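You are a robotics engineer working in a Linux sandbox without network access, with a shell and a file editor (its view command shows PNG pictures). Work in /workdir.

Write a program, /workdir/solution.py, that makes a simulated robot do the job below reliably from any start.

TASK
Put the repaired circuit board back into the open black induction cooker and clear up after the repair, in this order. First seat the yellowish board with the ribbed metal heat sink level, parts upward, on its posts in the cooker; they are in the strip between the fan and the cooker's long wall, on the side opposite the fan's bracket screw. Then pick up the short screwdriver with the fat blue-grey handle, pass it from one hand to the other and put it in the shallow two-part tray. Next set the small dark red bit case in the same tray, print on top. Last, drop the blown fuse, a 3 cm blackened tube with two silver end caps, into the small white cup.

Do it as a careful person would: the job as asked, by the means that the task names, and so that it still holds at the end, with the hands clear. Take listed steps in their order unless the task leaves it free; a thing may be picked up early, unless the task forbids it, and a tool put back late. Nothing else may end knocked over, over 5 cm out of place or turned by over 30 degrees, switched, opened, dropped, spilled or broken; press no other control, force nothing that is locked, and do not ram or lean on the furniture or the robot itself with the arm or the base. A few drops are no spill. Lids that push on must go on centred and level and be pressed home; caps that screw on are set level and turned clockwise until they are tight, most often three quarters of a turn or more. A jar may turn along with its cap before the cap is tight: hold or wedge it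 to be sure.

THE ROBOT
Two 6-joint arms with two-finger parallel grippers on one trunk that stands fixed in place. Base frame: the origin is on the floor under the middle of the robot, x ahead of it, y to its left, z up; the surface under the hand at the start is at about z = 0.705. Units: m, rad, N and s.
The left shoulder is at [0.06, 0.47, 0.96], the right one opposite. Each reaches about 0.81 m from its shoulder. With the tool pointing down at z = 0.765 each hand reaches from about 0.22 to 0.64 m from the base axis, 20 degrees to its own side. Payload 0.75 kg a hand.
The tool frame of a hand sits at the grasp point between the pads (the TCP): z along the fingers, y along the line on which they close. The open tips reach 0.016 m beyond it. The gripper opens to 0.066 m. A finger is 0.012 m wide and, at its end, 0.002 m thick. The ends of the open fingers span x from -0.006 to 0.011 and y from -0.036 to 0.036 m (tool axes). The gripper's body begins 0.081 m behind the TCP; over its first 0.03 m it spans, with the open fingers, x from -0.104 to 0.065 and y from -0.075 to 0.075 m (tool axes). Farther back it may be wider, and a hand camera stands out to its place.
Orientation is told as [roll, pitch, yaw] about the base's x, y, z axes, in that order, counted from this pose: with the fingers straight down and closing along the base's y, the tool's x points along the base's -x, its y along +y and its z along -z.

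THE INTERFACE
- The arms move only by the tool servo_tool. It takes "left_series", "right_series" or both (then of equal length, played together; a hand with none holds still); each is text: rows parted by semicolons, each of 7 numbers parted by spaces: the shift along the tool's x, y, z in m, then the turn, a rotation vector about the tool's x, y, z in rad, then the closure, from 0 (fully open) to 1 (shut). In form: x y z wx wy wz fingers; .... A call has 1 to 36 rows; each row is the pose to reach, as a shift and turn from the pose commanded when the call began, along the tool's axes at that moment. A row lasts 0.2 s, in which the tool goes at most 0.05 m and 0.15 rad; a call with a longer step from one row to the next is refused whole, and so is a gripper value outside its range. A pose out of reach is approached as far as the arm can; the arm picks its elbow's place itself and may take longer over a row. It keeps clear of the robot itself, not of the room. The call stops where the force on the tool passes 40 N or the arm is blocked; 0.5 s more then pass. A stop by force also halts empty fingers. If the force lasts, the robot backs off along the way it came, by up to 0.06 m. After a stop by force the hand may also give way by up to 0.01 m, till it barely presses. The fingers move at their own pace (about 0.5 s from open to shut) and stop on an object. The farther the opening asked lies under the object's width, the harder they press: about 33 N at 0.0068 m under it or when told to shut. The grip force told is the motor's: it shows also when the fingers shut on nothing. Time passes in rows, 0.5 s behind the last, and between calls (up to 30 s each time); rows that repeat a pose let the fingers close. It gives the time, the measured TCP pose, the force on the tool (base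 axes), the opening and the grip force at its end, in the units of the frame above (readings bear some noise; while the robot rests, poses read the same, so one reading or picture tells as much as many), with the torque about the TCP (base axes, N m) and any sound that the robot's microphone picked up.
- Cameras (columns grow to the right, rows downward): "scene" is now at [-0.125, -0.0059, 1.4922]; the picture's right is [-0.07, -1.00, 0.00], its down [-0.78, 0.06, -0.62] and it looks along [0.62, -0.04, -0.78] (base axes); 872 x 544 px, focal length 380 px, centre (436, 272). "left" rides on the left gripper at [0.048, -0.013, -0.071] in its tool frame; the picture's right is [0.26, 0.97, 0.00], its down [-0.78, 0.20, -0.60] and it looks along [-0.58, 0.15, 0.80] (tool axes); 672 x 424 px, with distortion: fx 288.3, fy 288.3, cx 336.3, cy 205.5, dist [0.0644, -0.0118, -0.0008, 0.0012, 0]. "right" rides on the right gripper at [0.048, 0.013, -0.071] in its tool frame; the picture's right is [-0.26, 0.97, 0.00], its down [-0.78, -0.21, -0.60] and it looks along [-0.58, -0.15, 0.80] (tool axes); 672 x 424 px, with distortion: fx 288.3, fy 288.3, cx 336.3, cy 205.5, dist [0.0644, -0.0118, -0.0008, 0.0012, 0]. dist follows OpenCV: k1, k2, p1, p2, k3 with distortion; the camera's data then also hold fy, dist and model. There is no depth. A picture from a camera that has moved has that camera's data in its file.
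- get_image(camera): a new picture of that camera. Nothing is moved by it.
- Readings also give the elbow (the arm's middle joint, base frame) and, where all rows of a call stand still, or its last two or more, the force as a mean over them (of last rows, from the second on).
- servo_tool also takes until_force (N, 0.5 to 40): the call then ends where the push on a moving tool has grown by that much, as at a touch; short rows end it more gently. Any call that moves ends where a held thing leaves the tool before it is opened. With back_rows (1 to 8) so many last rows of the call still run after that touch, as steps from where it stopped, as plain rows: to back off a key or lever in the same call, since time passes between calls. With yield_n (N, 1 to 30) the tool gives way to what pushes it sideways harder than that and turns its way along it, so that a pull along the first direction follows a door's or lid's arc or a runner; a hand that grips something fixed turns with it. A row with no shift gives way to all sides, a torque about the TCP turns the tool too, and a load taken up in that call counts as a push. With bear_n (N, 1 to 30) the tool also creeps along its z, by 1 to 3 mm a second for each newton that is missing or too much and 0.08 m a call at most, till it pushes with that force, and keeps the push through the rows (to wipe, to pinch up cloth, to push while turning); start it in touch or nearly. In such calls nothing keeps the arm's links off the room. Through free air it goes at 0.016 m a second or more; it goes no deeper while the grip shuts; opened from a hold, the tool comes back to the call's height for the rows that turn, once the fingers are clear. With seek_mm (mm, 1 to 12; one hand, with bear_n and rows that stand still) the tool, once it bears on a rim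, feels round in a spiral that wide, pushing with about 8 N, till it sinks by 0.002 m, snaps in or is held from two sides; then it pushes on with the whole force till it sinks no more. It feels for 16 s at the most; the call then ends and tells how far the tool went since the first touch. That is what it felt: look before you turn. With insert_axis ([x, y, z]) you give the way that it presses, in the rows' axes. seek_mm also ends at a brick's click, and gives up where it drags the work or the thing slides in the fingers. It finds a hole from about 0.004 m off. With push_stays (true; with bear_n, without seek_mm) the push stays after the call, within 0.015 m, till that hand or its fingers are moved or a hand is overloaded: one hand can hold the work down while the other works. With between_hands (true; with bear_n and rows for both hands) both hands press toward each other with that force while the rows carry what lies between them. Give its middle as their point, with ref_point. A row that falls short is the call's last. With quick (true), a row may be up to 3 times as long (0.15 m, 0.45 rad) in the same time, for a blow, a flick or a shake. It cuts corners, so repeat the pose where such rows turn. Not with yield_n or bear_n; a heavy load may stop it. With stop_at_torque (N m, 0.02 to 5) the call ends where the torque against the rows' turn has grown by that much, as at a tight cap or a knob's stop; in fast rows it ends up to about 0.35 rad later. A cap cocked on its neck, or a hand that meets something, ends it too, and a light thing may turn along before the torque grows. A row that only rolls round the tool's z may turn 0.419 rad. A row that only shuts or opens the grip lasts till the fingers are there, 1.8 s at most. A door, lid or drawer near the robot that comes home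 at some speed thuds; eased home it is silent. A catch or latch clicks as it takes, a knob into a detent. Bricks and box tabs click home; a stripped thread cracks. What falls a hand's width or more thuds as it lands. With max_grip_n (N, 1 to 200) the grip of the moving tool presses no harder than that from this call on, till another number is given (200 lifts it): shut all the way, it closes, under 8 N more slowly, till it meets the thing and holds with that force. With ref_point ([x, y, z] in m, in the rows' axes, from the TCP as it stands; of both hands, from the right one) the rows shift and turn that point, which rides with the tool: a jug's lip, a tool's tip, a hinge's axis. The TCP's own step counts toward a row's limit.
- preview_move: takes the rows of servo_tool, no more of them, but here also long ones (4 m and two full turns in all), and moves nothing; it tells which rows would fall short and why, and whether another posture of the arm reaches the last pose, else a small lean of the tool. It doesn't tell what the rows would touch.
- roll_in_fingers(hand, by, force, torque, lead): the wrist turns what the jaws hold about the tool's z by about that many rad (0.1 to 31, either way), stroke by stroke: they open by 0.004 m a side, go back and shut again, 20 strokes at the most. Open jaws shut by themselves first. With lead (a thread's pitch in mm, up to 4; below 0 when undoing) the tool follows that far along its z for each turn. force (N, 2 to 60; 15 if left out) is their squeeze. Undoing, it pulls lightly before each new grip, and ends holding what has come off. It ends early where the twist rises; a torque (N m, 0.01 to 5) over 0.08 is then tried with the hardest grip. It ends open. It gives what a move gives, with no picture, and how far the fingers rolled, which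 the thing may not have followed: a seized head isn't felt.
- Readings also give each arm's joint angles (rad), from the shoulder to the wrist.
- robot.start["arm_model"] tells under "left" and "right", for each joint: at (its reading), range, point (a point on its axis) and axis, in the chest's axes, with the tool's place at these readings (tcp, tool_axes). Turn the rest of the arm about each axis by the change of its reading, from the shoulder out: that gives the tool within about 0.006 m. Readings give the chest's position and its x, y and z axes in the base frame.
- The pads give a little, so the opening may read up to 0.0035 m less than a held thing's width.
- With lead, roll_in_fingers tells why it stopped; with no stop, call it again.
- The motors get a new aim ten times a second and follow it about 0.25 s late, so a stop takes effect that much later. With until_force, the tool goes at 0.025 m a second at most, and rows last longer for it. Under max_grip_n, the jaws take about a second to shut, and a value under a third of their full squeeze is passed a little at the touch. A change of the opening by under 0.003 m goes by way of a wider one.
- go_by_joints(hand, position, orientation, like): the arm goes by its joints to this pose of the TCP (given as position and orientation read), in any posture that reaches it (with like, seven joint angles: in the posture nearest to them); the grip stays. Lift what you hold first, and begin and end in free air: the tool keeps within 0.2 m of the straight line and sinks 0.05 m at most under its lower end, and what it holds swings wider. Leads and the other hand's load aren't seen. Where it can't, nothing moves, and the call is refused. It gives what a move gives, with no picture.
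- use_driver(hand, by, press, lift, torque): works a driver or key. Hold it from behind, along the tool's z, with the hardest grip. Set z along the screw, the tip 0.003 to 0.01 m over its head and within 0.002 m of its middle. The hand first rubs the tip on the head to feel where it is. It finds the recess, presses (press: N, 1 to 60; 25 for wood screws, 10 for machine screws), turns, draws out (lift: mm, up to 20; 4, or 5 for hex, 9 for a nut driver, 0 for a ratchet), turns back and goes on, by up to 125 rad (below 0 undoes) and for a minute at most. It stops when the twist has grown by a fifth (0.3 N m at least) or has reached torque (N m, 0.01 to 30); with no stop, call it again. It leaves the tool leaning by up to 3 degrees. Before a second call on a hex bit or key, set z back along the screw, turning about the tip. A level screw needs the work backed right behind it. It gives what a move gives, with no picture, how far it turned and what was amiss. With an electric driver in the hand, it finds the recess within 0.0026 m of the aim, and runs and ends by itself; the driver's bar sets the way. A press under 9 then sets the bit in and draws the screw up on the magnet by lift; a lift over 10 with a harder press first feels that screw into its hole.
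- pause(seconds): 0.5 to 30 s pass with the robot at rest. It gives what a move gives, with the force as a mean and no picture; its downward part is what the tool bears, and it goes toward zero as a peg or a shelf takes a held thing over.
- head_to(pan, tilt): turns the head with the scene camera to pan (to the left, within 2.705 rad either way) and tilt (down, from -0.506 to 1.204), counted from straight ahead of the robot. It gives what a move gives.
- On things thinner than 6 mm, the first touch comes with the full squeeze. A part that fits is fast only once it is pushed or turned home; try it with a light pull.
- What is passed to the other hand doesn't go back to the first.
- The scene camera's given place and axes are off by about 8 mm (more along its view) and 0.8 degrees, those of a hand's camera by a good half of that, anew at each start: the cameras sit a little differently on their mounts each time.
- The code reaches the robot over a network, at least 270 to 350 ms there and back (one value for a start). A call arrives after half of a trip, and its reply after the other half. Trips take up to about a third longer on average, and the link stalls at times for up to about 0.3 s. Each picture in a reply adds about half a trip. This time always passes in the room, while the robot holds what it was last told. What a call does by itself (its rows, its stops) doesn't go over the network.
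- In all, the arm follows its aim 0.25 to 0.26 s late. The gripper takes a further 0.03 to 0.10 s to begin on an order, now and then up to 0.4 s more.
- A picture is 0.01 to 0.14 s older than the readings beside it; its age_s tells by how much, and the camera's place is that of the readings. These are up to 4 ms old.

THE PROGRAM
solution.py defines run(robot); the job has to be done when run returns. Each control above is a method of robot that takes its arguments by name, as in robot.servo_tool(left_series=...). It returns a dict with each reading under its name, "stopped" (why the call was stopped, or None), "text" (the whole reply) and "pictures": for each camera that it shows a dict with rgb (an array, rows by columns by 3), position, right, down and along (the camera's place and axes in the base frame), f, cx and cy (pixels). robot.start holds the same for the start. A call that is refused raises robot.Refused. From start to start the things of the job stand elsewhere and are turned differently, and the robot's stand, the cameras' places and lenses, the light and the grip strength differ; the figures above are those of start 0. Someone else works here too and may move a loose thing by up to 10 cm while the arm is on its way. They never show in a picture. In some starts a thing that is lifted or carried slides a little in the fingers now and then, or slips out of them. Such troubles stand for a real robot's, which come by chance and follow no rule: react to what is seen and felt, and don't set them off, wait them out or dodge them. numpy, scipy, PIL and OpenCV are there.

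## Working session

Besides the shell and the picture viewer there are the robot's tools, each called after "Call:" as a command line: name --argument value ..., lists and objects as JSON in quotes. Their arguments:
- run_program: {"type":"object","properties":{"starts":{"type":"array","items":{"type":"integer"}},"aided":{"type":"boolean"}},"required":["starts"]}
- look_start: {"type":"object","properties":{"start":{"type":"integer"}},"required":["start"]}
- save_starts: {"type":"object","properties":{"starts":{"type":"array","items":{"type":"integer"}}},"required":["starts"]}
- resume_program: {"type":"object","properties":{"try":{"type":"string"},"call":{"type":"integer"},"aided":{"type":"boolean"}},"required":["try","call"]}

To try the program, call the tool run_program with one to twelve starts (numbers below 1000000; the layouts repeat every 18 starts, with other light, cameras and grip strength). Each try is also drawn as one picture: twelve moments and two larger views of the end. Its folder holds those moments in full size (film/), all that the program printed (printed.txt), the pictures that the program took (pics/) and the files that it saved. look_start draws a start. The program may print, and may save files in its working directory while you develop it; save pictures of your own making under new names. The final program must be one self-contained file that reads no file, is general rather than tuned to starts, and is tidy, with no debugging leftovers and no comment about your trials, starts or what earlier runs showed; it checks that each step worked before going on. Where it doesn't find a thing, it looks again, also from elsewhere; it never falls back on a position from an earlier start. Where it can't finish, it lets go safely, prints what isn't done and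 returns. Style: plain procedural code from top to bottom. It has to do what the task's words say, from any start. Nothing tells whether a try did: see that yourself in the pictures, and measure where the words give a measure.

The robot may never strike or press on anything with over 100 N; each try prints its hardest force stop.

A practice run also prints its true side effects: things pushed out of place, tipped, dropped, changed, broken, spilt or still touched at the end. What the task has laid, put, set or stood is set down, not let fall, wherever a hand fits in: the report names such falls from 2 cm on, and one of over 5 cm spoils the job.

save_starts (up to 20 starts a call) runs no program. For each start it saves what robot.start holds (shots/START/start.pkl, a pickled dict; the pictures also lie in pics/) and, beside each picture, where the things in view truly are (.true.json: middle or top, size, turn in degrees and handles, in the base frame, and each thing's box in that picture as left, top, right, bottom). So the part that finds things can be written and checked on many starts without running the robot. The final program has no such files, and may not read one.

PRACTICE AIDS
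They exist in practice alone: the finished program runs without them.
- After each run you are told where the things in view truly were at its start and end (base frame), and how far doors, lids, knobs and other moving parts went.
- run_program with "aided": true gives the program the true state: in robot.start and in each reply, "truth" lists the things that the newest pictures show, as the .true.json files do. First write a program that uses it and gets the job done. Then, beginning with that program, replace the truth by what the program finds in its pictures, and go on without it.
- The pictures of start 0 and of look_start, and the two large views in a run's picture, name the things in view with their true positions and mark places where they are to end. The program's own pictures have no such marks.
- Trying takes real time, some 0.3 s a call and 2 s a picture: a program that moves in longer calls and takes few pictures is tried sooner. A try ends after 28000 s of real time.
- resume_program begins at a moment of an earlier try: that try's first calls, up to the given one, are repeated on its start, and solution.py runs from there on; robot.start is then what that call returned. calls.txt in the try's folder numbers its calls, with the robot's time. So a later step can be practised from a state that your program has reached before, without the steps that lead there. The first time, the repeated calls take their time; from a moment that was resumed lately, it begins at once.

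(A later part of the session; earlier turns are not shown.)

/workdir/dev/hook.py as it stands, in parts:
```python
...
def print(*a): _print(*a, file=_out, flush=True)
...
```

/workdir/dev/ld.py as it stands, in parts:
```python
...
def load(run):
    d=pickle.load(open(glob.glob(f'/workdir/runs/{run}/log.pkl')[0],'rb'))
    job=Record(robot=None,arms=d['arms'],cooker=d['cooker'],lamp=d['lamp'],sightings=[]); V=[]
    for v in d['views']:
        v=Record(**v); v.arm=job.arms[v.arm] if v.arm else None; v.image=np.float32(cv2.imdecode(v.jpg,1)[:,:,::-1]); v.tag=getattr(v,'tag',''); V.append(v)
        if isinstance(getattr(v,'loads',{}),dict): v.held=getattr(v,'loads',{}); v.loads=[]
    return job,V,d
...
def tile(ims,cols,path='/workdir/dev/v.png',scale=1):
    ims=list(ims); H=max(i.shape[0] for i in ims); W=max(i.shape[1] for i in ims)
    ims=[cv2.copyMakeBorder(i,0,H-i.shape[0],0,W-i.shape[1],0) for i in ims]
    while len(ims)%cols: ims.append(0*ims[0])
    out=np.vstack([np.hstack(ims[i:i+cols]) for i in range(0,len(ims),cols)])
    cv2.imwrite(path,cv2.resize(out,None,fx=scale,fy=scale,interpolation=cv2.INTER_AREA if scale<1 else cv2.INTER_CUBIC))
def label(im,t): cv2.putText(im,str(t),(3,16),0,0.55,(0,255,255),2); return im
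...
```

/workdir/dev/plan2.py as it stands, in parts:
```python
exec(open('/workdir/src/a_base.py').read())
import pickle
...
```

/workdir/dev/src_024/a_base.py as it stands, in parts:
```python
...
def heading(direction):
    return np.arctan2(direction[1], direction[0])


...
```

View /workdir/dev/v.png

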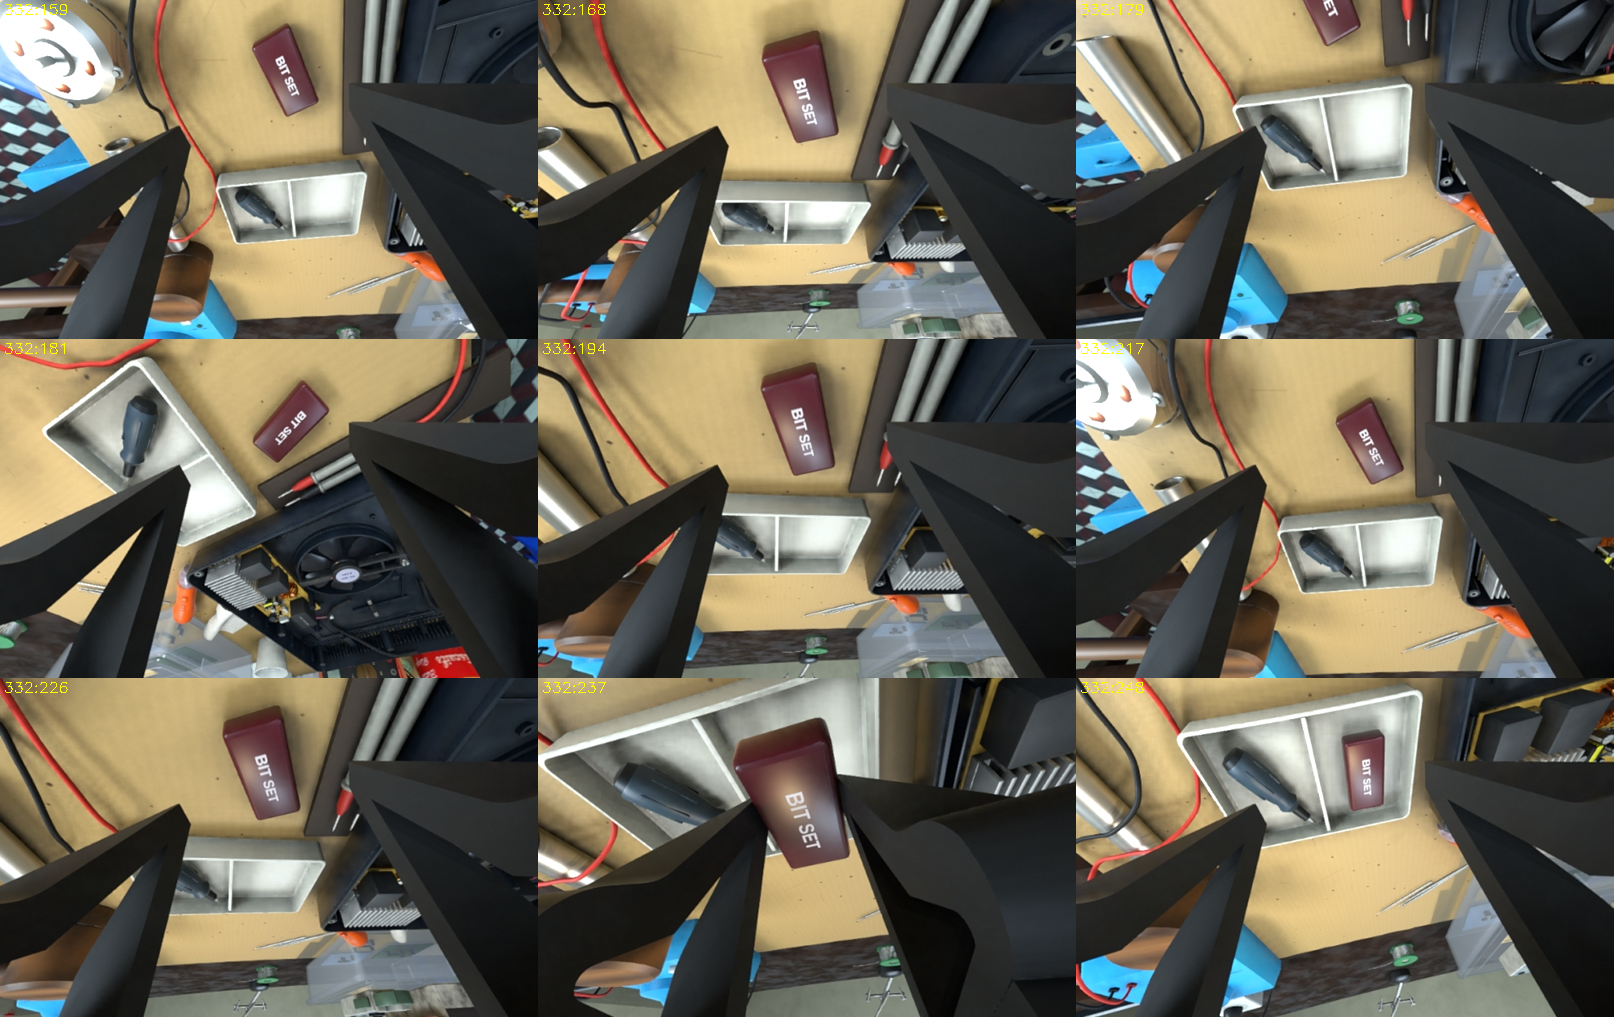

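Call:
run_program --starts '[333,334,335,336,337,338,339,340,341]'

```text
start 333: the program ran to its end; ended at 519 s after 183 calls; force stops 0; side effects: none; picture: runs/025_start333/film.png
truly, at the start (base frame, m): cooker circuit board middle [0.496, -0.079, 0.756], turned -116.0 degrees; stubby screwdriver middle [0.422, 0.168, 0.717], turned -90.0 degrees; sorting tray middle [0.478, -0.289, 0.716], turned -180.0 degrees; dark red bit case middle [0.355, -0.216, 0.713], turned 176.0 degrees; blackened fuse middle [0.43, 0.089, 0.716], turned -90.0 degrees; parts washing cup middle [0.64, 0.129, 0.73], turned -93.0 degrees; fan bracket screw middle [0.367, -0.027, 0.729], turned -88.0 degrees; induction cooker base middle [0.448, 0.034, 0.725], turned -88.0 degrees; cooker fan rotor middle [0.431, -0.034, 0.718], turned to -0.0 degrees (shut 0.0, open 360.0); red meter probe middle [0.369, 0.255, 0.71], turned 176.0 degrees; black meter probe middle [0.374, 0.263, 0.71], turned 174.0 degrees; cooker mains cord middle [0.342, 0.32, 0.752]; lamp shade middle [0.655, -0.292, 1.047], turned to -0.0 degrees (shut -25.0, open 25.0); stiff wire offcut middle [0.366, 0.325, 0.755], turned -5.0 degrees; relay middle [0.362, 0.315, 0.74], turned -103.0 degrees; stiff wire offcut middle [0.379, 0.329, 0.757], turned 53.0 degrees
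truly, at the end (base frame, m): cooker circuit board middle [0.54, -0.033, 0.728], turned -90.0 degrees; cooker's board posts top [0.542, -0.036, 0.715], turned -88.0 degrees; stubby screwdriver middle [0.524, -0.291, 0.717], turned -61.0 degrees; sorting tray middle [0.478, -0.289, 0.716], turned -180.0 degrees; dark red bit case middle [0.443, -0.277, 0.716], turned -89.0 degrees; blackened fuse middle [0.634, 0.133, 0.712], turned -26.0 degrees; parts washing cup middle [0.638, 0.129, 0.73], turned -94.0 degrees; cooker mains cord middle [0.342, 0.32, 0.752]; stiff wire offcut middle [0.366, 0.325, 0.755], turned -5.0 degrees; stiff wire offcut middle [0.357, 0.348, 0.753], turned -9.0 degrees; stiff wire offcut middle [0.361, 0.343, 0.747], turned 128.0 degrees; bridge rectifier middle [0.331, 0.339, 0.734], turned -119.0 degrees; turntable motor middle [0.376, 0.365, 0.757], turned -81.0 degrees; stiff wire offcut middle [0.379, 0.329, 0.757], turned 53.0 degrees; ceramic terminal middle [0.35, 0.373, 0.737], turned 143.0 degrees; relay middle [0.362, 0.315, 0.74], turned -103.0 degrees
truly, parts that move: cooker fan rotor turns from 0 (shut) to 360 (open) degrees: -0 at the start, -0 to -0 on the way, 0 at the end; lamp shade turns from -25 (shut) to 25 (open) degrees: -0 at the start, -0 to -0 on the way, -0 at the end; digital multimeter dial turns from 0 (shut) to 135 (open) degrees: -0 at the start, -0 to -0 on the way, -0 at the end; torch switch slides from 0 (shut) to 5 (open) mm: 0 at the start, 0 to 0 on the way, 0 at the end; small fan rotor turns from 0 (shut) to 360 (open) degrees: 0 at the start, 0 to 0 on the way, 0 at the end

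start 334: the program ran to its end; ended at 545 s after 194 calls; force stops 0; side effects: none; picture: runs/025_start334/film.png
truly, at the start (base frame, m): cooker circuit board middle [0.446, 0.021, 0.756], turned -116.0 degrees; cooker's board posts top [0.491, 0.065, 0.715], turned -88.0 degrees; stubby screwdriver middle [0.371, 0.268, 0.717], turned -90.0 degrees; sorting tray middle [0.45, -0.18, 0.716], turned -90.0 degrees; dark red bit case middle [0.356, -0.167, 0.713], turned 87.0 degrees; blackened fuse middle [0.38, 0.189, 0.716], turned -90.0 degrees; parts washing cup middle [0.59, 0.24, 0.73], turned -90.0 degrees; induction cooker base middle [0.398, 0.134, 0.725], turned -88.0 degrees; lamp shade middle [0.605, -0.192, 1.047], turned to -0.0 degrees (shut -25.0, open 25.0); red-tipped tester probe middle [0.338, -0.073, 0.716], turned 3.0 degrees; black-tipped tester probe middle [0.336, -0.06, 0.716], turned 3.0 degrees; cooker fan rotor middle [0.381, 0.066, 0.718], turned to -0.0 degrees (shut 0.0, open 360.0); digital multimeter dial middle [0.453, 0.367, 0.743], turned to -0.0 degrees (shut 0.0, open 135.0); flat steel bar middle [0.312, -0.072, 0.708], turned -178.0 degrees; red meter probe middle [0.319, 0.355, 0.71], turned 176.0 degrees; black meter probe middle [0.324, 0.364, 0.71], turned 174.0 degrees
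truly, at the end (base frame, m): cooker circuit board middle [0.489, 0.067, 0.728], turned -89.0 degrees; cooker's board posts top [0.491, 0.065, 0.715], turned -88.0 degrees; stubby screwdriver middle [0.447, -0.198, 0.717], turned 168.0 degrees; sorting tray middle [0.449, -0.18, 0.716], turned -90.0 degrees; dark red bit case middle [0.451, -0.141, 0.716], turned -180.0 degrees; blackened fuse middle [0.595, 0.238, 0.712], turned -16.0 degrees; parts washing cup middle [0.59, 0.24, 0.73], turned -90.0 degrees; cooker mains cord middle [0.292, 0.42, 0.752]; stiff wire offcut middle [0.316, 0.425, 0.755], turned -5.0 degrees; stiff wire offcut middle [0.329, 0.429, 0.757], turned 53.0 degrees; relay middle [0.312, 0.415, 0.74], turned -103.0 degrees; stiff wire offcut middle [0.307, 0.449, 0.753], turned -9.0 degrees; stiff wire offcut middle [0.311, 0.443, 0.747], turned 128.0 degrees; bridge rectifier middle [0.28, 0.439, 0.734], turned -119.0 degrees; fan motor middle [0.289, -0.269, 0.726], turned -70.0 degrees; turntable motor middle [0.326, 0.465, 0.757], turned -81.0 degrees
truly, parts that move: lamp shade turns from -25 (shut) to 25 (open) degrees: -0 at the start, -0 to -0 on the way, -0 at the end; cooker fan rotor turns from 0 (shut) to 360 (open) degrees: -0 at the start, -0 to -0 on the way, -0 at the end; digital multimeter dial turns from 0 (shut) to 135 (open) degrees: -0 at the start, -0 to -0 on the way, -0 at the end; torch switch slides from 0 (shut) to 5 (open) mm: 0 at the start, 0 to 0 on the way, 0 at the end; clamp meter jaw lever turns from 0 (shut) to 24 (open) degrees: -0 at the start, -0 to -0 on the way, -0 at the end; small fan rotor turns from 0 (shut) to 360 (open) degrees: 0 at the start, 0 to 0 on the way, 0 at the end

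start 335: the program ran to its end; ended at 538 s after 205 calls; force stops 0; side effects: none; picture: runs/025_start335/film.png
truly, at the start (base frame, m): cooker circuit board middle [0.496, -0.079, 0.756], turned -116.0 degrees; cooker's board posts top [0.541, -0.035, 0.715], turned -88.0 degrees; stubby screwdriver middle [0.422, 0.168, 0.717], turned -90.0 degrees; sorting tray middle [0.513, -0.287, 0.716], turned -6.0 degrees; dark red bit case middle [0.347, -0.247, 0.713], turned 56.0 degrees; blackened fuse middle [0.43, 0.089, 0.716], turned -90.0 degrees; parts washing cup middle [0.642, 0.121, 0.73], turned 172.0 degrees; lamp shade middle [0.655, -0.292, 1.047], turned to -0.0 degrees (shut -25.0, open 25.0); red-tipped tester probe middle [0.388, -0.173, 0.716], turned 3.0 degrees; black-tipped tester probe middle [0.386, -0.16, 0.716], turned 3.0 degrees; fan bracket screw middle [0.367, -0.027, 0.729], turned -88.0 degrees; flat steel bar middle [0.362, -0.172, 0.708], turned -178.0 degrees; fan motor middle [0.339, -0.37, 0.726], turned -70.0 degrees; red tester lead middle [0.477, -0.362, 0.733]; black tester lead middle [0.461, -0.373, 0.731]; induction cooker base middle [0.448, 0.034, 0.725], turned -88.0 degrees
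truly, at the end (base frame, m): cooker circuit board middle [0.545, -0.033, 0.728], turned -89.0 degrees; cooker's board posts top [0.541, -0.035, 0.715], turned -88.0 degrees; stubby screwdriver middle [0.561, -0.29, 0.717], turned 65.0 degrees; sorting tray middle [0.512, -0.287, 0.716], turned -6.0 degrees; dark red bit case middle [0.478, -0.281, 0.716], turned -6.0 degrees; blackened fuse middle [0.637, 0.123, 0.712], turned -66.0 degrees; parts washing cup middle [0.637, 0.121, 0.73], turned 172.0 degrees; cooker mains cord middle [0.342, 0.32, 0.752]; stiff wire offcut middle [0.357, 0.348, 0.753], turned -9.0 degrees; stiff wire offcut middle [0.366, 0.325, 0.755], turned -5.0 degrees; bridge rectifier middle [0.331, 0.339, 0.734], turned -119.0 degrees; stiff wire offcut middle [0.361, 0.343, 0.747], turned 128.0 degrees; turntable motor middle [0.376, 0.365, 0.757], turned -81.0 degrees; stiff wire offcut middle [0.379, 0.329, 0.757], turned 53.0 degrees; ceramic terminal middle [0.35, 0.373, 0.737], turned 143.0 degrees; relay middle [0.362, 0.315, 0.74], turned -103.0 degrees
truly, parts that move: lamp shade turns from -25 (shut) to 25 (open) degrees: -0 at the start, -0 to -0 on the way, -0 at the end; cooker fan rotor turns from 0 (shut) to 360 (open) degrees: -0 at the start, -0 to -0 on the way, 0 at the end; digital multimeter dial turns from 0 (shut) to 135 (open) degrees: -0 at the start, -0 to -0 on the way, -0 at the end; torch switch slides from 0 (shut) to 5 (open) mm: 0 at the start, 0 to 0 on the way, 0 at the end; small fan rotor turns from 0 (shut) to 360 (open) degrees: 0 at the start, 0 to 0 on the way, 0 at the end; clamp meter jaw lever turns from 0 (shut) to 24 (open) degrees: -0 at the start, -0 to -0 on the way, -0 at the end

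start 336: the program ran to its end; ended at 521 s after 187 calls; force stops 0; side effects: none; picture: runs/025_start336/film.png
truly, at the start (base frame, m): cooker circuit board middle [0.496, -0.029, 0.756], turned -116.0 degrees; stubby screwdriver middle [0.422, 0.218, 0.717], turned -90.0 degrees; sorting tray middle [0.551, -0.209, 0.716], turned -2.0 degrees; dark red bit case middle [0.394, -0.218, 0.713], turned -138.0 degrees; blackened fuse middle [0.43, 0.139, 0.716], turned -90.0 degrees; parts washing cup middle [0.64, 0.19, 0.73], turned -90.0 degrees; induction cooker base middle [0.448, 0.084, 0.725], turned -88.0 degrees; fan bracket screw middle [0.367, 0.023, 0.729], turned -88.0 degrees; red-tipped tester probe middle [0.388, -0.123, 0.716], turned 3.0 degrees; black-tipped tester probe middle [0.386, -0.11, 0.716], turned 3.0 degrees; flat steel bar middle [0.362, -0.122, 0.708], turned -178.0 degrees; red meter probe middle [0.369, 0.305, 0.71], turned 176.0 degrees; black meter probe middle [0.374, 0.313, 0.71], turned 174.0 degrees; digital multimeter dial middle [0.503, 0.317, 0.743], turned to -0.0 degrees (shut 0.0, open 135.0); stiff wire offcut middle [0.366, 0.375, 0.755], turned -5.0 degrees; cooker mains cord middle [0.342, 0.37, 0.752]
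truly, at the end (base frame, m): cooker circuit board middle [0.543, 0.015, 0.728], turned -88.0 degrees; cooker's board posts top [0.542, 0.014, 0.715], turned -88.0 degrees; stubby screwdriver middle [0.604, -0.213, 0.717], turned -68.0 degrees; sorting tray middle [0.551, -0.209, 0.716], turned -2.0 degrees; dark red bit case middle [0.518, -0.207, 0.716], turned 179.0 degrees; blackened fuse middle [0.639, 0.189, 0.712], turned -16.0 degrees; parts washing cup middle [0.64, 0.19, 0.73], turned -90.0 degrees; cooker mains cord middle [0.342, 0.37, 0.752]; stiff wire offcut middle [0.366, 0.375, 0.755], turned -5.0 degrees; stiff wire offcut middle [0.357, 0.398, 0.753], turned -9.0 degrees; stiff wire offcut middle [0.379, 0.379, 0.757], turned 53.0 degrees; stiff wire offcut middle [0.361, 0.393, 0.747], turned 128.0 degrees; bridge rectifier middle [0.331, 0.389, 0.734], turned -119.0 degrees; relay middle [0.362, 0.365, 0.74], turned -103.0 degrees; turntable motor middle [0.376, 0.415, 0.757], turned -81.0 degrees; fan motor middle [0.339, -0.32, 0.726], turned -70.0 degrees
truly, parts that move: digital multimeter dial turns from 0 (shut) to 135 (open) degrees: -0 at the start, -0 to -0 on the way, -0 at the end; cooker fan rotor turns from 0 (shut) to 360 (open) degrees: -0 at the start, -0 to 0.1 on the way, 0.1 at the end; torch switch slides from 0 (shut) to 5 (open) mm: 0 at the start, 0 to 0 on the way, 0 at the end; lamp switch slides from 0 (shut) to 8 (open) mm: 8 at the start, 8 to 8 on the way, 8 at the end; small fan rotor turns from 0 (shut) to 360 (open) degrees: 0 at the start, 0 to 0 on the way, 0 at the end

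start 337: the program ran to its end; ended at 536 s after 189 calls; force stops 0; side effects: none; picture: runs/025_start337/film.png
truly, at the start (base frame, m): cooker circuit board middle [0.446, 0.021, 0.756], turned -116.0 degrees; cooker's board posts top [0.491, 0.065, 0.715], turned -88.0 degrees; stubby screwdriver middle [0.372, 0.268, 0.717], turned -90.0 degrees; sorting tray middle [0.459, -0.177, 0.716], turned -1.0 degrees; dark red bit case middle [0.282, -0.162, 0.713], turned 91.0 degrees; blackened fuse middle [0.38, 0.189, 0.716], turned -90.0 degrees; parts washing cup middle [0.59, 0.24, 0.73], turned -90.0 degrees; lamp shade middle [0.605, -0.192, 1.047], turned to -0.0 degrees (shut -25.0, open 25.0); red tester lead middle [0.426, -0.262, 0.734]; black tester lead middle [0.411, -0.273, 0.731]; red-tipped tester probe middle [0.338, -0.073, 0.716], turned 3.0 degrees; black-tipped tester probe middle [0.336, -0.06, 0.716], turned 3.0 degrees; fan motor middle [0.289, -0.27, 0.726], turned -70.0 degrees; flat steel bar middle [0.312, -0.072, 0.708], turned -178.0 degrees; round steel tube middle [0.443, -0.294, 0.716], turned -2.0 degrees; wooden mallet middle [0.546, -0.41, 0.742], turned -99.0 degrees
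truly, at the end (base frame, m): cooker circuit board middle [0.492, 0.067, 0.728], turned -90.0 degrees; cooker's board posts top [0.491, 0.065, 0.715], turned -88.0 degrees; stubby screwdriver middle [0.505, -0.184, 0.717], turned -60.0 degrees; sorting tray middle [0.463, -0.175, 0.716], turned -1.0 degrees; dark red bit case middle [0.428, -0.175, 0.716], turned 178.0 degrees; blackened fuse middle [0.586, 0.239, 0.712], turned -57.0 degrees; parts washing cup middle [0.59, 0.24, 0.73], turned -90.0 degrees; cooker mains cord middle [0.292, 0.42, 0.752]; stiff wire offcut middle [0.316, 0.425, 0.755], turned -5.0 degrees; stiff wire offcut middle [0.329, 0.429, 0.757], turned 53.0 degrees; relay middle [0.312, 0.415, 0.74], turned -103.0 degrees; stiff wire offcut middle [0.307, 0.448, 0.753], turned -9.0 degrees; stiff wire offcut middle [0.311, 0.443, 0.747], turned 128.0 degrees; turntable motor middle [0.326, 0.465, 0.757], turned -81.0 degrees; bridge rectifier middle [0.281, 0.439, 0.734], turned -119.0 degrees; fan motor middle [0.289, -0.27, 0.726], turned -70.0 degrees
truly, parts that move: lamp shade turns from -25 (shut) to 25 (open) degrees: -0 at the start, -0 to -0 on the way, -0 at the end; cooker fan rotor turns from 0 (shut) to 360 (open) degrees: -0 at the start, -0 to -0 on the way, -0 at the end; torch switch slides from 0 (shut) to 5 (open) mm: 0 at the start, 0 to 0 on the way, 0 at the end; digital multimeter dial turns from 0 (shut) to 135 (open) degrees: -0 at the start, -0 to -0 on the way, -0 at the end; clamp meter jaw lever turns from 0 (shut) to 24 (open) degrees: -0 at the start, -0 to -0 on the way, -0 at the end; lamp switch slides from 0 (shut) to 8 (open) mm: 8 at the start, 8 to 8 on the way, 8 at the end; small fan rotor turns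 from 0 (shut) to 360 (open) degrees: 0 at the start, 0 to 0 on the way, 0 at the end

start 338: the program ran to its end; ended at 525 s after 188 calls; force stops 0; side effects: none; picture: runs/025_start338/film.png
truly, at the start (base frame, m): cooker circuit board middle [0.446, -0.029, 0.756], turned -116.0 degrees; cooker's board posts top [0.491, 0.015, 0.715], turned -88.0 degrees; stubby screwdriver middle [0.372, 0.218, 0.717], turned -90.0 degrees; sorting tray middle [0.48, -0.205, 0.716], turned 87.0 degrees; dark red bit case middle [0.318, -0.2, 0.713], turned -21.0 degrees; blackened fuse middle [0.38, 0.139, 0.716], turned -90.0 degrees; parts washing cup middle [0.591, 0.16, 0.73], turned 85.0 degrees; lamp shade middle [0.605, -0.242, 1.047], turned to -0.0 degrees (shut -25.0, open 25.0); red tester lead middle [0.426, -0.312, 0.734]; black tester lead middle [0.411, -0.323, 0.731]; red-tipped tester probe middle [0.338, -0.123, 0.716], turned 3.0 degrees; black-tipped tester probe middle [0.336, -0.11, 0.716], turned 3.0 degrees; fan motor middle [0.289, -0.32, 0.726], turned -70.0 degrees; flat steel bar middle [0.312, -0.122, 0.708], turned -178.0 degrees; round steel tube middle [0.443, -0.344, 0.716], turned -2.0 degrees; induction cooker base middle [0.398, 0.084, 0.725], turned -88.0 degrees
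truly, at the end (base frame, m): cooker circuit board middle [0.49, 0.015, 0.728], turned -87.0 degrees; cooker's board posts top [0.492, 0.015, 0.715], turned -88.0 degrees; stubby screwdriver middle [0.483, -0.248, 0.717], turned -36.0 degrees; sorting tray middle [0.478, -0.208, 0.716], turned 87.0 degrees; dark red bit case middle [0.484, -0.17, 0.716], turned -14.0 degrees; blackened fuse middle [0.594, 0.161, 0.712], turned -2.0 degrees; parts washing cup middle [0.591, 0.16, 0.73], turned 85.0 degrees; cooker mains cord middle [0.292, 0.37, 0.752]; stiff wire offcut middle [0.316, 0.375, 0.755], turned -5.0 degrees; stiff wire offcut middle [0.329, 0.379, 0.757], turned 53.0 degrees; stiff wire offcut middle [0.307, 0.398, 0.753], turned -9.0 degrees; stiff wire offcut middle [0.311, 0.393, 0.747], turned 128.0 degrees; turntable motor middle [0.326, 0.415, 0.757], turned -81.0 degrees; relay middle [0.312, 0.365, 0.74], turned -103.0 degrees; bridge rectifier middle [0.281, 0.389, 0.734], turned -119.0 degrees; ceramic terminal middle [0.3, 0.423, 0.737], turned 143.0 degrees
truly, parts that move: lamp shade turns from -25 (shut) to 25 (open) degrees: -0 at the start, -0 to -0 on the way, -0 at the end; cooker fan rotor turns from 0 (shut) to 360 (open) degrees: -0 at the start, -0 to -0 on the way, 0 at the end; digital multimeter dial turns from 0 (shut) to 135 (open) degrees: -0 at the start, -0 to -0 on the way, -0 at the end; torch switch slides from 0 (shut) to 5 (open) mm: 0 at the start, 0 to 0 on the way, 0 at the end; clamp meter jaw lever turns from 0 (shut) to 24 (open) degrees: -0 at the start, -0 to -0 on the way, -0 at the end

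start 339: the program ran to its end; ended at 541 s after 204 calls; force stops 0; side effects: none; picture: runs/025_start339/film.png
truly, at the start (base frame, m): cooker circuit board middle [0.446, 0.021, 0.756], turned -116.0 degrees; cooker's board posts top [0.491, 0.065, 0.715], turned -88.0 degrees; stubby screwdriver middle [0.372, 0.268, 0.717], turned -90.0 degrees; sorting tray middle [0.447, -0.175, 0.716], turned -178.0 degrees; dark red bit case middle [0.291, -0.121, 0.713], turned -21.0 degrees; blackened fuse middle [0.38, 0.189, 0.716], turned -90.0 degrees; parts washing cup middle [0.59, 0.24, 0.73], turned -90.0 degrees; digital multimeter dial middle [0.453, 0.367, 0.743], turned to -0.0 degrees (shut 0.0, open 135.0); lamp shade middle [0.605, -0.192, 1.047], turned to -0.0 degrees (shut -25.0, open 25.0); induction cooker base middle [0.398, 0.134, 0.725], turned -88.0 degrees; digital multimeter middle [0.469, 0.383, 0.743], turned 6.0 degrees; red meter lead middle [0.439, 0.432, 0.77]; red-tipped tester probe middle [0.338, -0.073, 0.716], turned 3.0 degrees; red meter probe middle [0.319, 0.355, 0.71], turned 176.0 degrees; black-tipped tester probe middle [0.336, -0.06, 0.716], turned 3.0 degrees; stiff wire offcut middle [0.316, 0.425, 0.755], turned -5.0 degrees
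truly, at the end (base frame, m): cooker circuit board middle [0.492, 0.064, 0.728], turned -88.0 degrees; cooker's board posts top [0.492, 0.064, 0.715], turned -88.0 degrees; stubby screwdriver middle [0.495, -0.178, 0.717], turned -56.0 degrees; sorting tray middle [0.447, -0.175, 0.716], turned -178.0 degrees; dark red bit case middle [0.412, -0.178, 0.716], turned 93.0 degrees; blackened fuse middle [0.591, 0.24, 0.712], turned -16.0 degrees; parts washing cup middle [0.59, 0.24, 0.73], turned -90.0 degrees; cooker mains cord middle [0.292, 0.42, 0.752]; stiff wire offcut middle [0.316, 0.425, 0.755], turned -5.0 degrees; stiff wire offcut middle [0.329, 0.429, 0.757], turned 53.0 degrees; relay middle [0.312, 0.415, 0.74], turned -103.0 degrees; stiff wire offcut middle [0.307, 0.448, 0.753], turned -9.0 degrees; stiff wire offcut middle [0.311, 0.443, 0.747], turned 128.0 degrees; bridge rectifier middle [0.281, 0.439, 0.734], turned -119.0 degrees; turntable motor middle [0.326, 0.465, 0.757], turned -81.0 degrees; fan motor middle [0.289, -0.27, 0.726], turned -70.0 degrees
truly, parts that move: digital multimeter dial turns from 0 (shut) to 135 (open) degrees: -0 at the start, -0 to -0 on the way, -0 at the end; lamp shade turns from -25 (shut) to 25 (open) degrees: -0 at the start, -0 to -0 on the way, -0 at the end; cooker fan rotor turns from 0 (shut) to 360 (open) degrees: -0 at the start, -0 to -0 on the way, 0 at the end; torch switch slides from 0 (shut) to 5 (open) mm: 0 at the start, 0 to 0 on the way, 0 at the end; clamp meter jaw lever turns from 0 (shut) to 24 (open) degrees: -0 at the start, -0 to -0 on the way, -0 at the end; small fan rotor turns from 0 (shut) to 360 (open) degrees: 0 at the start, 0 to 0 on the way, 0 at the end

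start 340: the program ran to its end; ended at 520 s after 177 calls; force stops 0; side effects: none; picture: runs/025_start340/film.png
truly, at the start (base frame, m): cooker circuit board middle [0.496, -0.079, 0.756], turned -116.0 degrees; cooker's board posts top [0.541, -0.035, 0.715], turned -88.0 degrees; stubby screwdriver middle [0.422, 0.168, 0.717], turned -90.0 degrees; sorting tray middle [0.482, -0.283, 0.716], turned 169.0 degrees; dark red bit case middle [0.344, -0.236, 0.713], turned -26.0 degrees; blackened fuse middle [0.43, 0.089, 0.716], turned -90.0 degrees; parts washing cup middle [0.64, 0.14, 0.73], turned -90.0 degrees; lamp shade middle [0.655, -0.292, 1.047], turned to -0.0 degrees (shut -25.0, open 25.0); red tester lead middle [0.476, -0.362, 0.733]; black tester lead middle [0.461, -0.373, 0.731]; round steel tube middle [0.493, -0.394, 0.716], turned -2.0 degrees; fan motor middle [0.339, -0.37, 0.726], turned -70.0 degrees; wooden mallet middle [0.596, -0.51, 0.742], turned -99.0 degrees; red-tipped tester probe middle [0.388, -0.173, 0.716], turned 3.0 degrees; black-tipped tester probe middle [0.386, -0.16, 0.716], turned 3.0 degrees; fan bracket screw middle [0.367, -0.027, 0.729], turned -88.0 degrees
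truly, at the end (base frame, m): cooker circuit board middle [0.543, -0.034, 0.728], turned -88.0 degrees; cooker's board posts top [0.541, -0.035, 0.715], turned -88.0 degrees; stubby screwdriver middle [0.441, -0.278, 0.717], turned -131.0 degrees; sorting tray middle [0.482, -0.283, 0.716], turned 169.0 degrees; dark red bit case middle [0.519, -0.289, 0.716], turned -11.0 degrees; blackened fuse middle [0.643, 0.14, 0.712], turned -84.0 degrees; parts washing cup middle [0.639, 0.14, 0.73], turned -90.0 degrees; cooker mains cord middle [0.342, 0.32, 0.752]; stiff wire offcut middle [0.357, 0.348, 0.753], turned -9.0 degrees; stiff wire offcut middle [0.366, 0.325, 0.755], turned -5.0 degrees; stiff wire offcut middle [0.361, 0.343, 0.747], turned 128.0 degrees; bridge rectifier middle [0.331, 0.339, 0.734], turned -119.0 degrees; turntable motor middle [0.376, 0.365, 0.757], turned -81.0 degrees; stiff wire offcut middle [0.379, 0.329, 0.757], turned 53.0 degrees; ceramic terminal middle [0.35, 0.373, 0.737], turned 143.0 degrees; relay middle [0.362, 0.315, 0.74], turned -103.0 degrees
truly, parts that move: lamp shade turns from -25 (shut) to 25 (open) degrees: -0 at the start, -0 to -0 on the way, -0 at the end; cooker fan rotor turns from 0 (shut) to 360 (open) degrees: -0 at the start, -0 to -0 on the way, -0 at the end; digital multimeter dial turns from 0 (shut) to 135 (open) degrees: -0 at the start, -0 to -0 on the way, -0 at the end; torch switch slides from 0 (shut) to 5 (open) mm: 0 at the start, 0 to 0 on the way, 0 at the end; small fan rotor turns from 0 (shut) to 360 (open) degrees: 0 at the start, 0 to 0 on the way, 0 at the end

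start 341: the program ran to its end; ended at 556 s after 206 calls; force stops 0; side effects: none; picture: runs/025_start341/film.png
truly, at the start (base frame, m): cooker circuit board middle [0.496, 0.021, 0.756], turned -116.0 degrees; cooker's board posts top [0.541, 0.065, 0.715], turned -88.0 degrees; stubby screwdriver middle [0.421, 0.268, 0.717], turned -90.0 degrees; sorting tray middle [0.561, -0.162, 0.716], turned -102.0 degrees; dark red bit case middle [0.458, -0.132, 0.713], turned -101.0 degrees; blackened fuse middle [0.43, 0.189, 0.716], turned -90.0 degrees; parts washing cup middle [0.64, 0.24, 0.73], turned -90.0 degrees; red-tipped tester probe middle [0.388, -0.073, 0.716], turned 3.0 degrees; black-tipped tester probe middle [0.386, -0.06, 0.716], turned 3.0 degrees; flat steel bar middle [0.362, -0.072, 0.708], turned -178.0 degrees; lamp shade middle [0.655, -0.192, 1.047], turned to -0.0 degrees (shut -25.0, open 25.0); fan motor middle [0.339, -0.269, 0.726], turned -70.0 degrees; fan bracket screw middle [0.367, 0.073, 0.729], turned -88.0 degrees; black tester lead middle [0.461, -0.273, 0.731]; red tester lead middle [0.476, -0.262, 0.729]; cooker fan rotor middle [0.431, 0.066, 0.718], turned to -0.0 degrees (shut 0.0, open 360.0)
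truly, at the end (base frame, m): cooker circuit board middle [0.542, 0.064, 0.728], turned -88.0 degrees; cooker's board posts top [0.541, 0.065, 0.715], turned -88.0 degrees; stubby screwdriver middle [0.562, -0.196, 0.717], turned 18.0 degrees; sorting tray middle [0.561, -0.162, 0.716], turned -102.0 degrees; dark red bit case middle [0.571, -0.127, 0.716], turned 159.0 degrees; blackened fuse middle [0.639, 0.242, 0.712], turned 51.0 degrees; parts washing cup middle [0.64, 0.24, 0.73], turned -90.0 degrees; cooker mains cord middle [0.342, 0.42, 0.752]; stiff wire offcut middle [0.366, 0.425, 0.755], turned -5.0 degrees; stiff wire offcut middle [0.357, 0.449, 0.753], turned -9.0 degrees; bridge rectifier middle [0.33, 0.439, 0.734], turned -119.0 degrees; relay middle [0.362, 0.415, 0.74], turned -103.0 degrees; stiff wire offcut middle [0.379, 0.429, 0.757], turned 53.0 degrees; stiff wire offcut middle [0.361, 0.443, 0.747], turned 128.0 degrees; fan motor middle [0.339, -0.269, 0.726], turned -70.0 degrees; turntable motor middle [0.376, 0.465, 0.757], turned -81.0 degrees
truly, parts that move: lamp shade turns from -25 (shut) to 25 (open) degrees: -0 at the start, -0 to -0 on the way, -0 at the end; cooker fan rotor turns from 0 (shut) to 360 (open) degrees: -0 at the start, -0 to -0 on the way, 0 at the end; torch switch slides from 0 (shut) to 5 (open) mm: 0 at the start, 0 to 0 on the way, 0 at the end; digital multimeter dial turns from 0 (shut) to 135 (open) degrees: -0 at the start, -0 to -0 on the way, -0 at the end; clamp meter jaw lever turns from 0 (shut) to 24 (open) degrees: -0 at the start, -0 to -0 on the way, -0 at the end; lamp switch slides from 0 (shut) to 8 (open) mm: 8 at the start, 8 to 8 on the way, 8 at the end; small fan rotor turns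 from 0 (shut) to 360 (open) degrees: 0 at the start, 0 to 0 on the way, 0 at the end
```

```bash
cd /workdir; cat runs/025_*/printed.txt; cat > dev/m3.py <<'EOF'
import glob,cv2,numpy as np,json
T=[]
for d in sorted(glob.glob('/workdir/runs/02[45]_*')):
    f=sorted(glob.glob(d+'/pics/*_right.png'))[-2]
    im=cv2.resize(cv2.imread(f)[0:270,130:530],None,fx=0.68,fy=0.68,interpolation=cv2.INTER_AREA)
    cv2.putText(im,d[-3:],(3,14),0,0.5,(0,255,255),2); T.append(im)
cv2.imwrite('/workdir/dev/v.png',np.vstack([np.hstack(T[i:i+6]) for i in range(0,18,6)]))
EOF
python dev/m3.py; ls runs/025_start334 runs/025_start334/film
```

```text
runs/025_start334:
calls.txt
film
film.png
pics
printed.txt
solution.py

runs/025_start334/film:
00_0s.png
01_16s.png
02_55s.png
03_77s.png
04_126s.png
05_148s.png
06_189s.png
07_238s.png
08_299s.png
09_361s.png
10_466s.png
11_545s.png
```

View /workdir/dev/v.png

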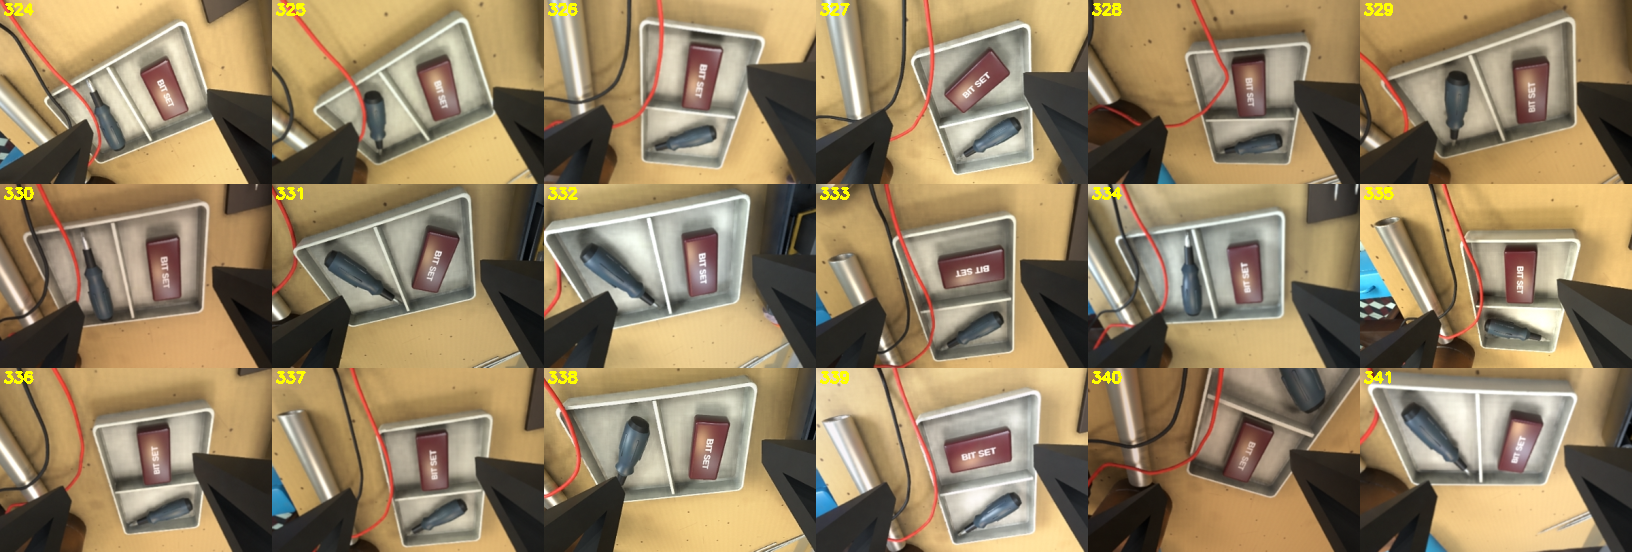

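View /workdir/runs/025_start335/film.png

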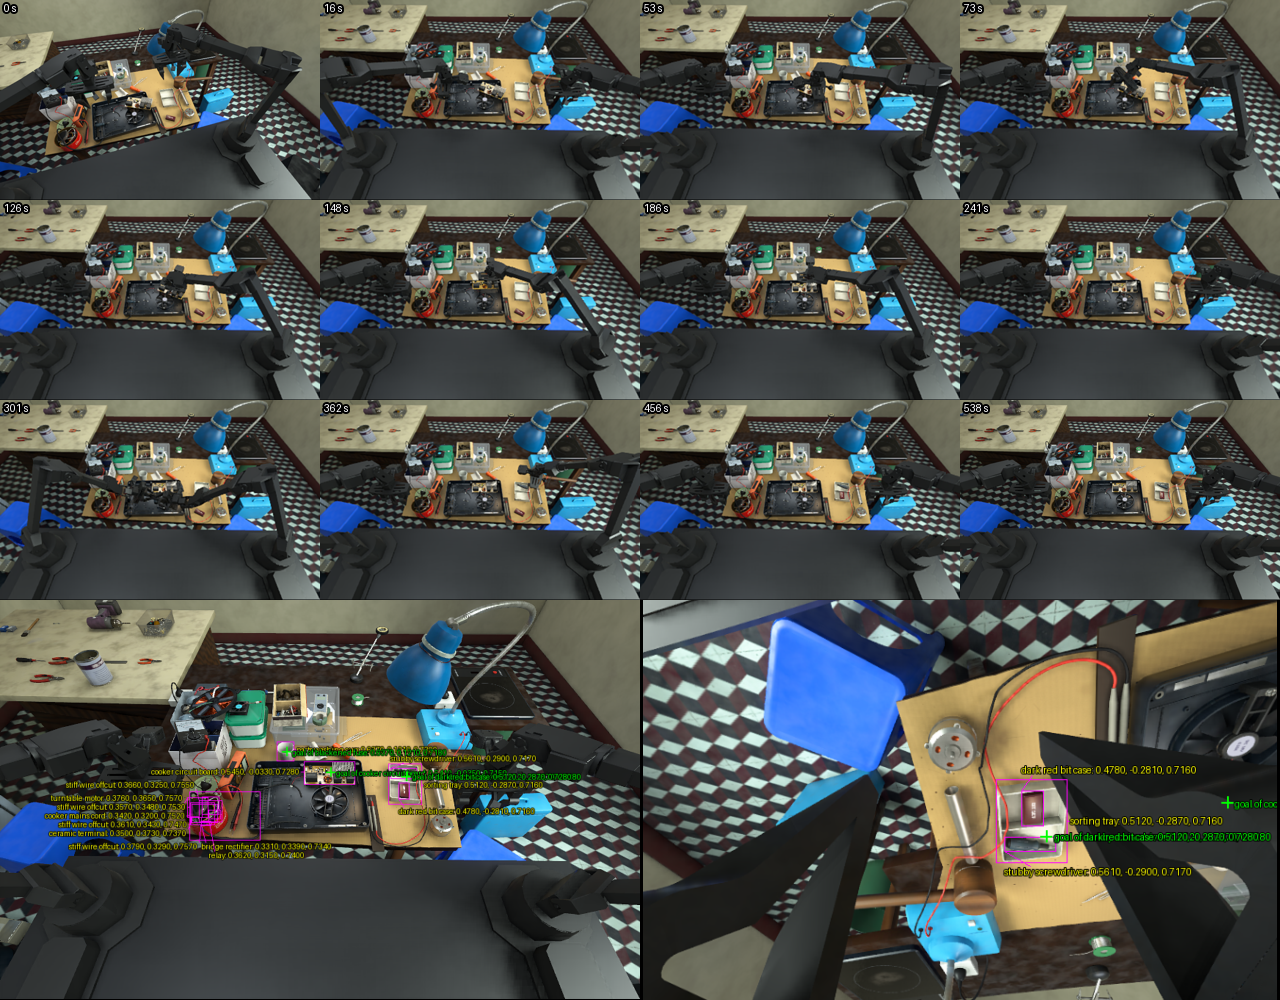

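```bash
cd /workdir && cat > dev/t4.py <<'EOF'
import pickle,glob,numpy as np
for f in sorted(glob.glob('/workdir/runs/01[3-8]_*/log.pkl')+glob.glob('/workdir/runs/02[23]_*/log.pkl')):
    s=int(f.split('start')[1].split('/')[0])
    if s%18 not in (4,1): continue
    exec(open('/workdir/src/a_base.py').read()) if 0 else None
    d=pickle.load(open(f,'rb')); c=[v['truth']['red tester lead']['centre'] for v in d['views'] if 'red tester lead' in v['truth']]
    if c: print(f.split('/')[3],'L%d'%(s%18),c[0],c[-1],'moved %.0f mm'%(1e3*np.linalg.norm(np.subtract(c[0],c[-1]))))
EOF
timeout 300 python dev/t4.py; ls runs/024_start328/pics | grep png | tr '\n' ' '
```

```text
013_start130 L4 [0.477, -0.312, 0.73] [0.509, -0.289, 0.734] moved 40 mm
014_start145 L1 [0.426, -0.262, 0.734] [0.45, -0.249, 0.734] moved 27 mm
015_start163 L1 [0.426, -0.262, 0.734] [0.445, -0.251, 0.734] moved 22 mm
015_start166 L4 [0.477, -0.312, 0.73] [0.508, -0.294, 0.734] moved 36 mm
017_start181 L1 [0.426, -0.262, 0.734] [0.439, -0.255, 0.73] moved 15 mm
017_start184 L4 [0.477, -0.312, 0.73] [0.499, -0.295, 0.735] moved 28 mm
018_start202 L4 [0.477, -0.312, 0.73] [0.476, -0.314, 0.729] moved 2 mm
022_start217 L1 [0.426, -0.262, 0.734] [0.45, -0.249, 0.735] moved 27 mm
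022_start220 L4 [0.477, -0.312, 0.73] [0.477, -0.313, 0.73] moved 1 mm
022_start238 L4 [0.477, -0.312, 0.73] [0.476, -0.313, 0.729] moved 2 mm
022_start256 L4 [0.477, -0.312, 0.73] [0.489, -0.305, 0.73] moved 14 mm
023_start235 L1 [0.426, -0.262, 0.734] [0.444, -0.253, 0.734] moved 20 mm
023_start274 L4 [0.477, -0.312, 0.73] [0.481, -0.313, 0.729] moved 4 mm
023_start292 L4 [0.477, -0.312, 0.73] [0.516, -0.291, 0.734] moved 44 mm
000_left.png 000_right.png 000_scene.png 007_scene.png 009_left.png 012_left.png 015_left.png 017_left.png 020_left.png 022_left.png 025_left.png 029_right.png 031_right.png 034_right.png 036_right.png 039_right.png 041_right.png 044_right.png 049_right.png 052_right.png 055_right.png 072_right.png 077_right.png 084_right.png 088_right.png 097_right.png 099_right.png 102_right.png 104_right.png 108_left.png 111_left.png 114_left.png 136_right.png 156_right.png 159_right.png 162_right.png 164_right.png 166_right.png 168_right.png 172_right.png 183_right.png 193_right.png 196_right.png 200_left.png 202_left.png 205_left.png 207_left.png 209_left.png 220_left.png 228_left.png 230_left.png 
```

```bash
cd /workdir && cat > dev/t5.py <<'EOF'
exec(open('/workdir/dev/g0.py').read())
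ims=[]
for r in ['023_start292','023_start274','018_start202','022_start256']:
    job,V,d=load(r); k=[v for v in V if any(n=='bit case' for n,_ in v.held.values())][0].n
    for j in (k-1,k,k+1): ims.append(label(bgr(V[j]),'%s v%d'%(r[-3:],j)))
    p=[n for n in d['notes'] if n[0]=='place' and n[1]=='bit case'][0]; print(r,p[4][:3,3]*1e3,p[4][:3,2],p[4][:3,0], np.degrees(heading(p[3][:3,0])))
tile(ims,3,scale=0.72)
EOF
timeout 300 python dev/t5.py
```

```text
023_start292 [-2.87  0.    3.74] [ 0.24  0.   -0.97] [-0.97  0.   -0.24] -50.00000000000001
023_start274 [-2.87  0.    3.74] [ 0.24  0.   -0.97] [-0.97  0.   -0.24] -50.00000000000001
018_start202 [-2.87  0.    3.74] [ 0.24  0.   -0.97] [-0.97  0.   -0.24] -60.00000000000005
022_start256 [13.57  0.    3.77] [ 0.35  0.   -0.94] [-0.94  0.   -0.35] -60.00000000000005
```

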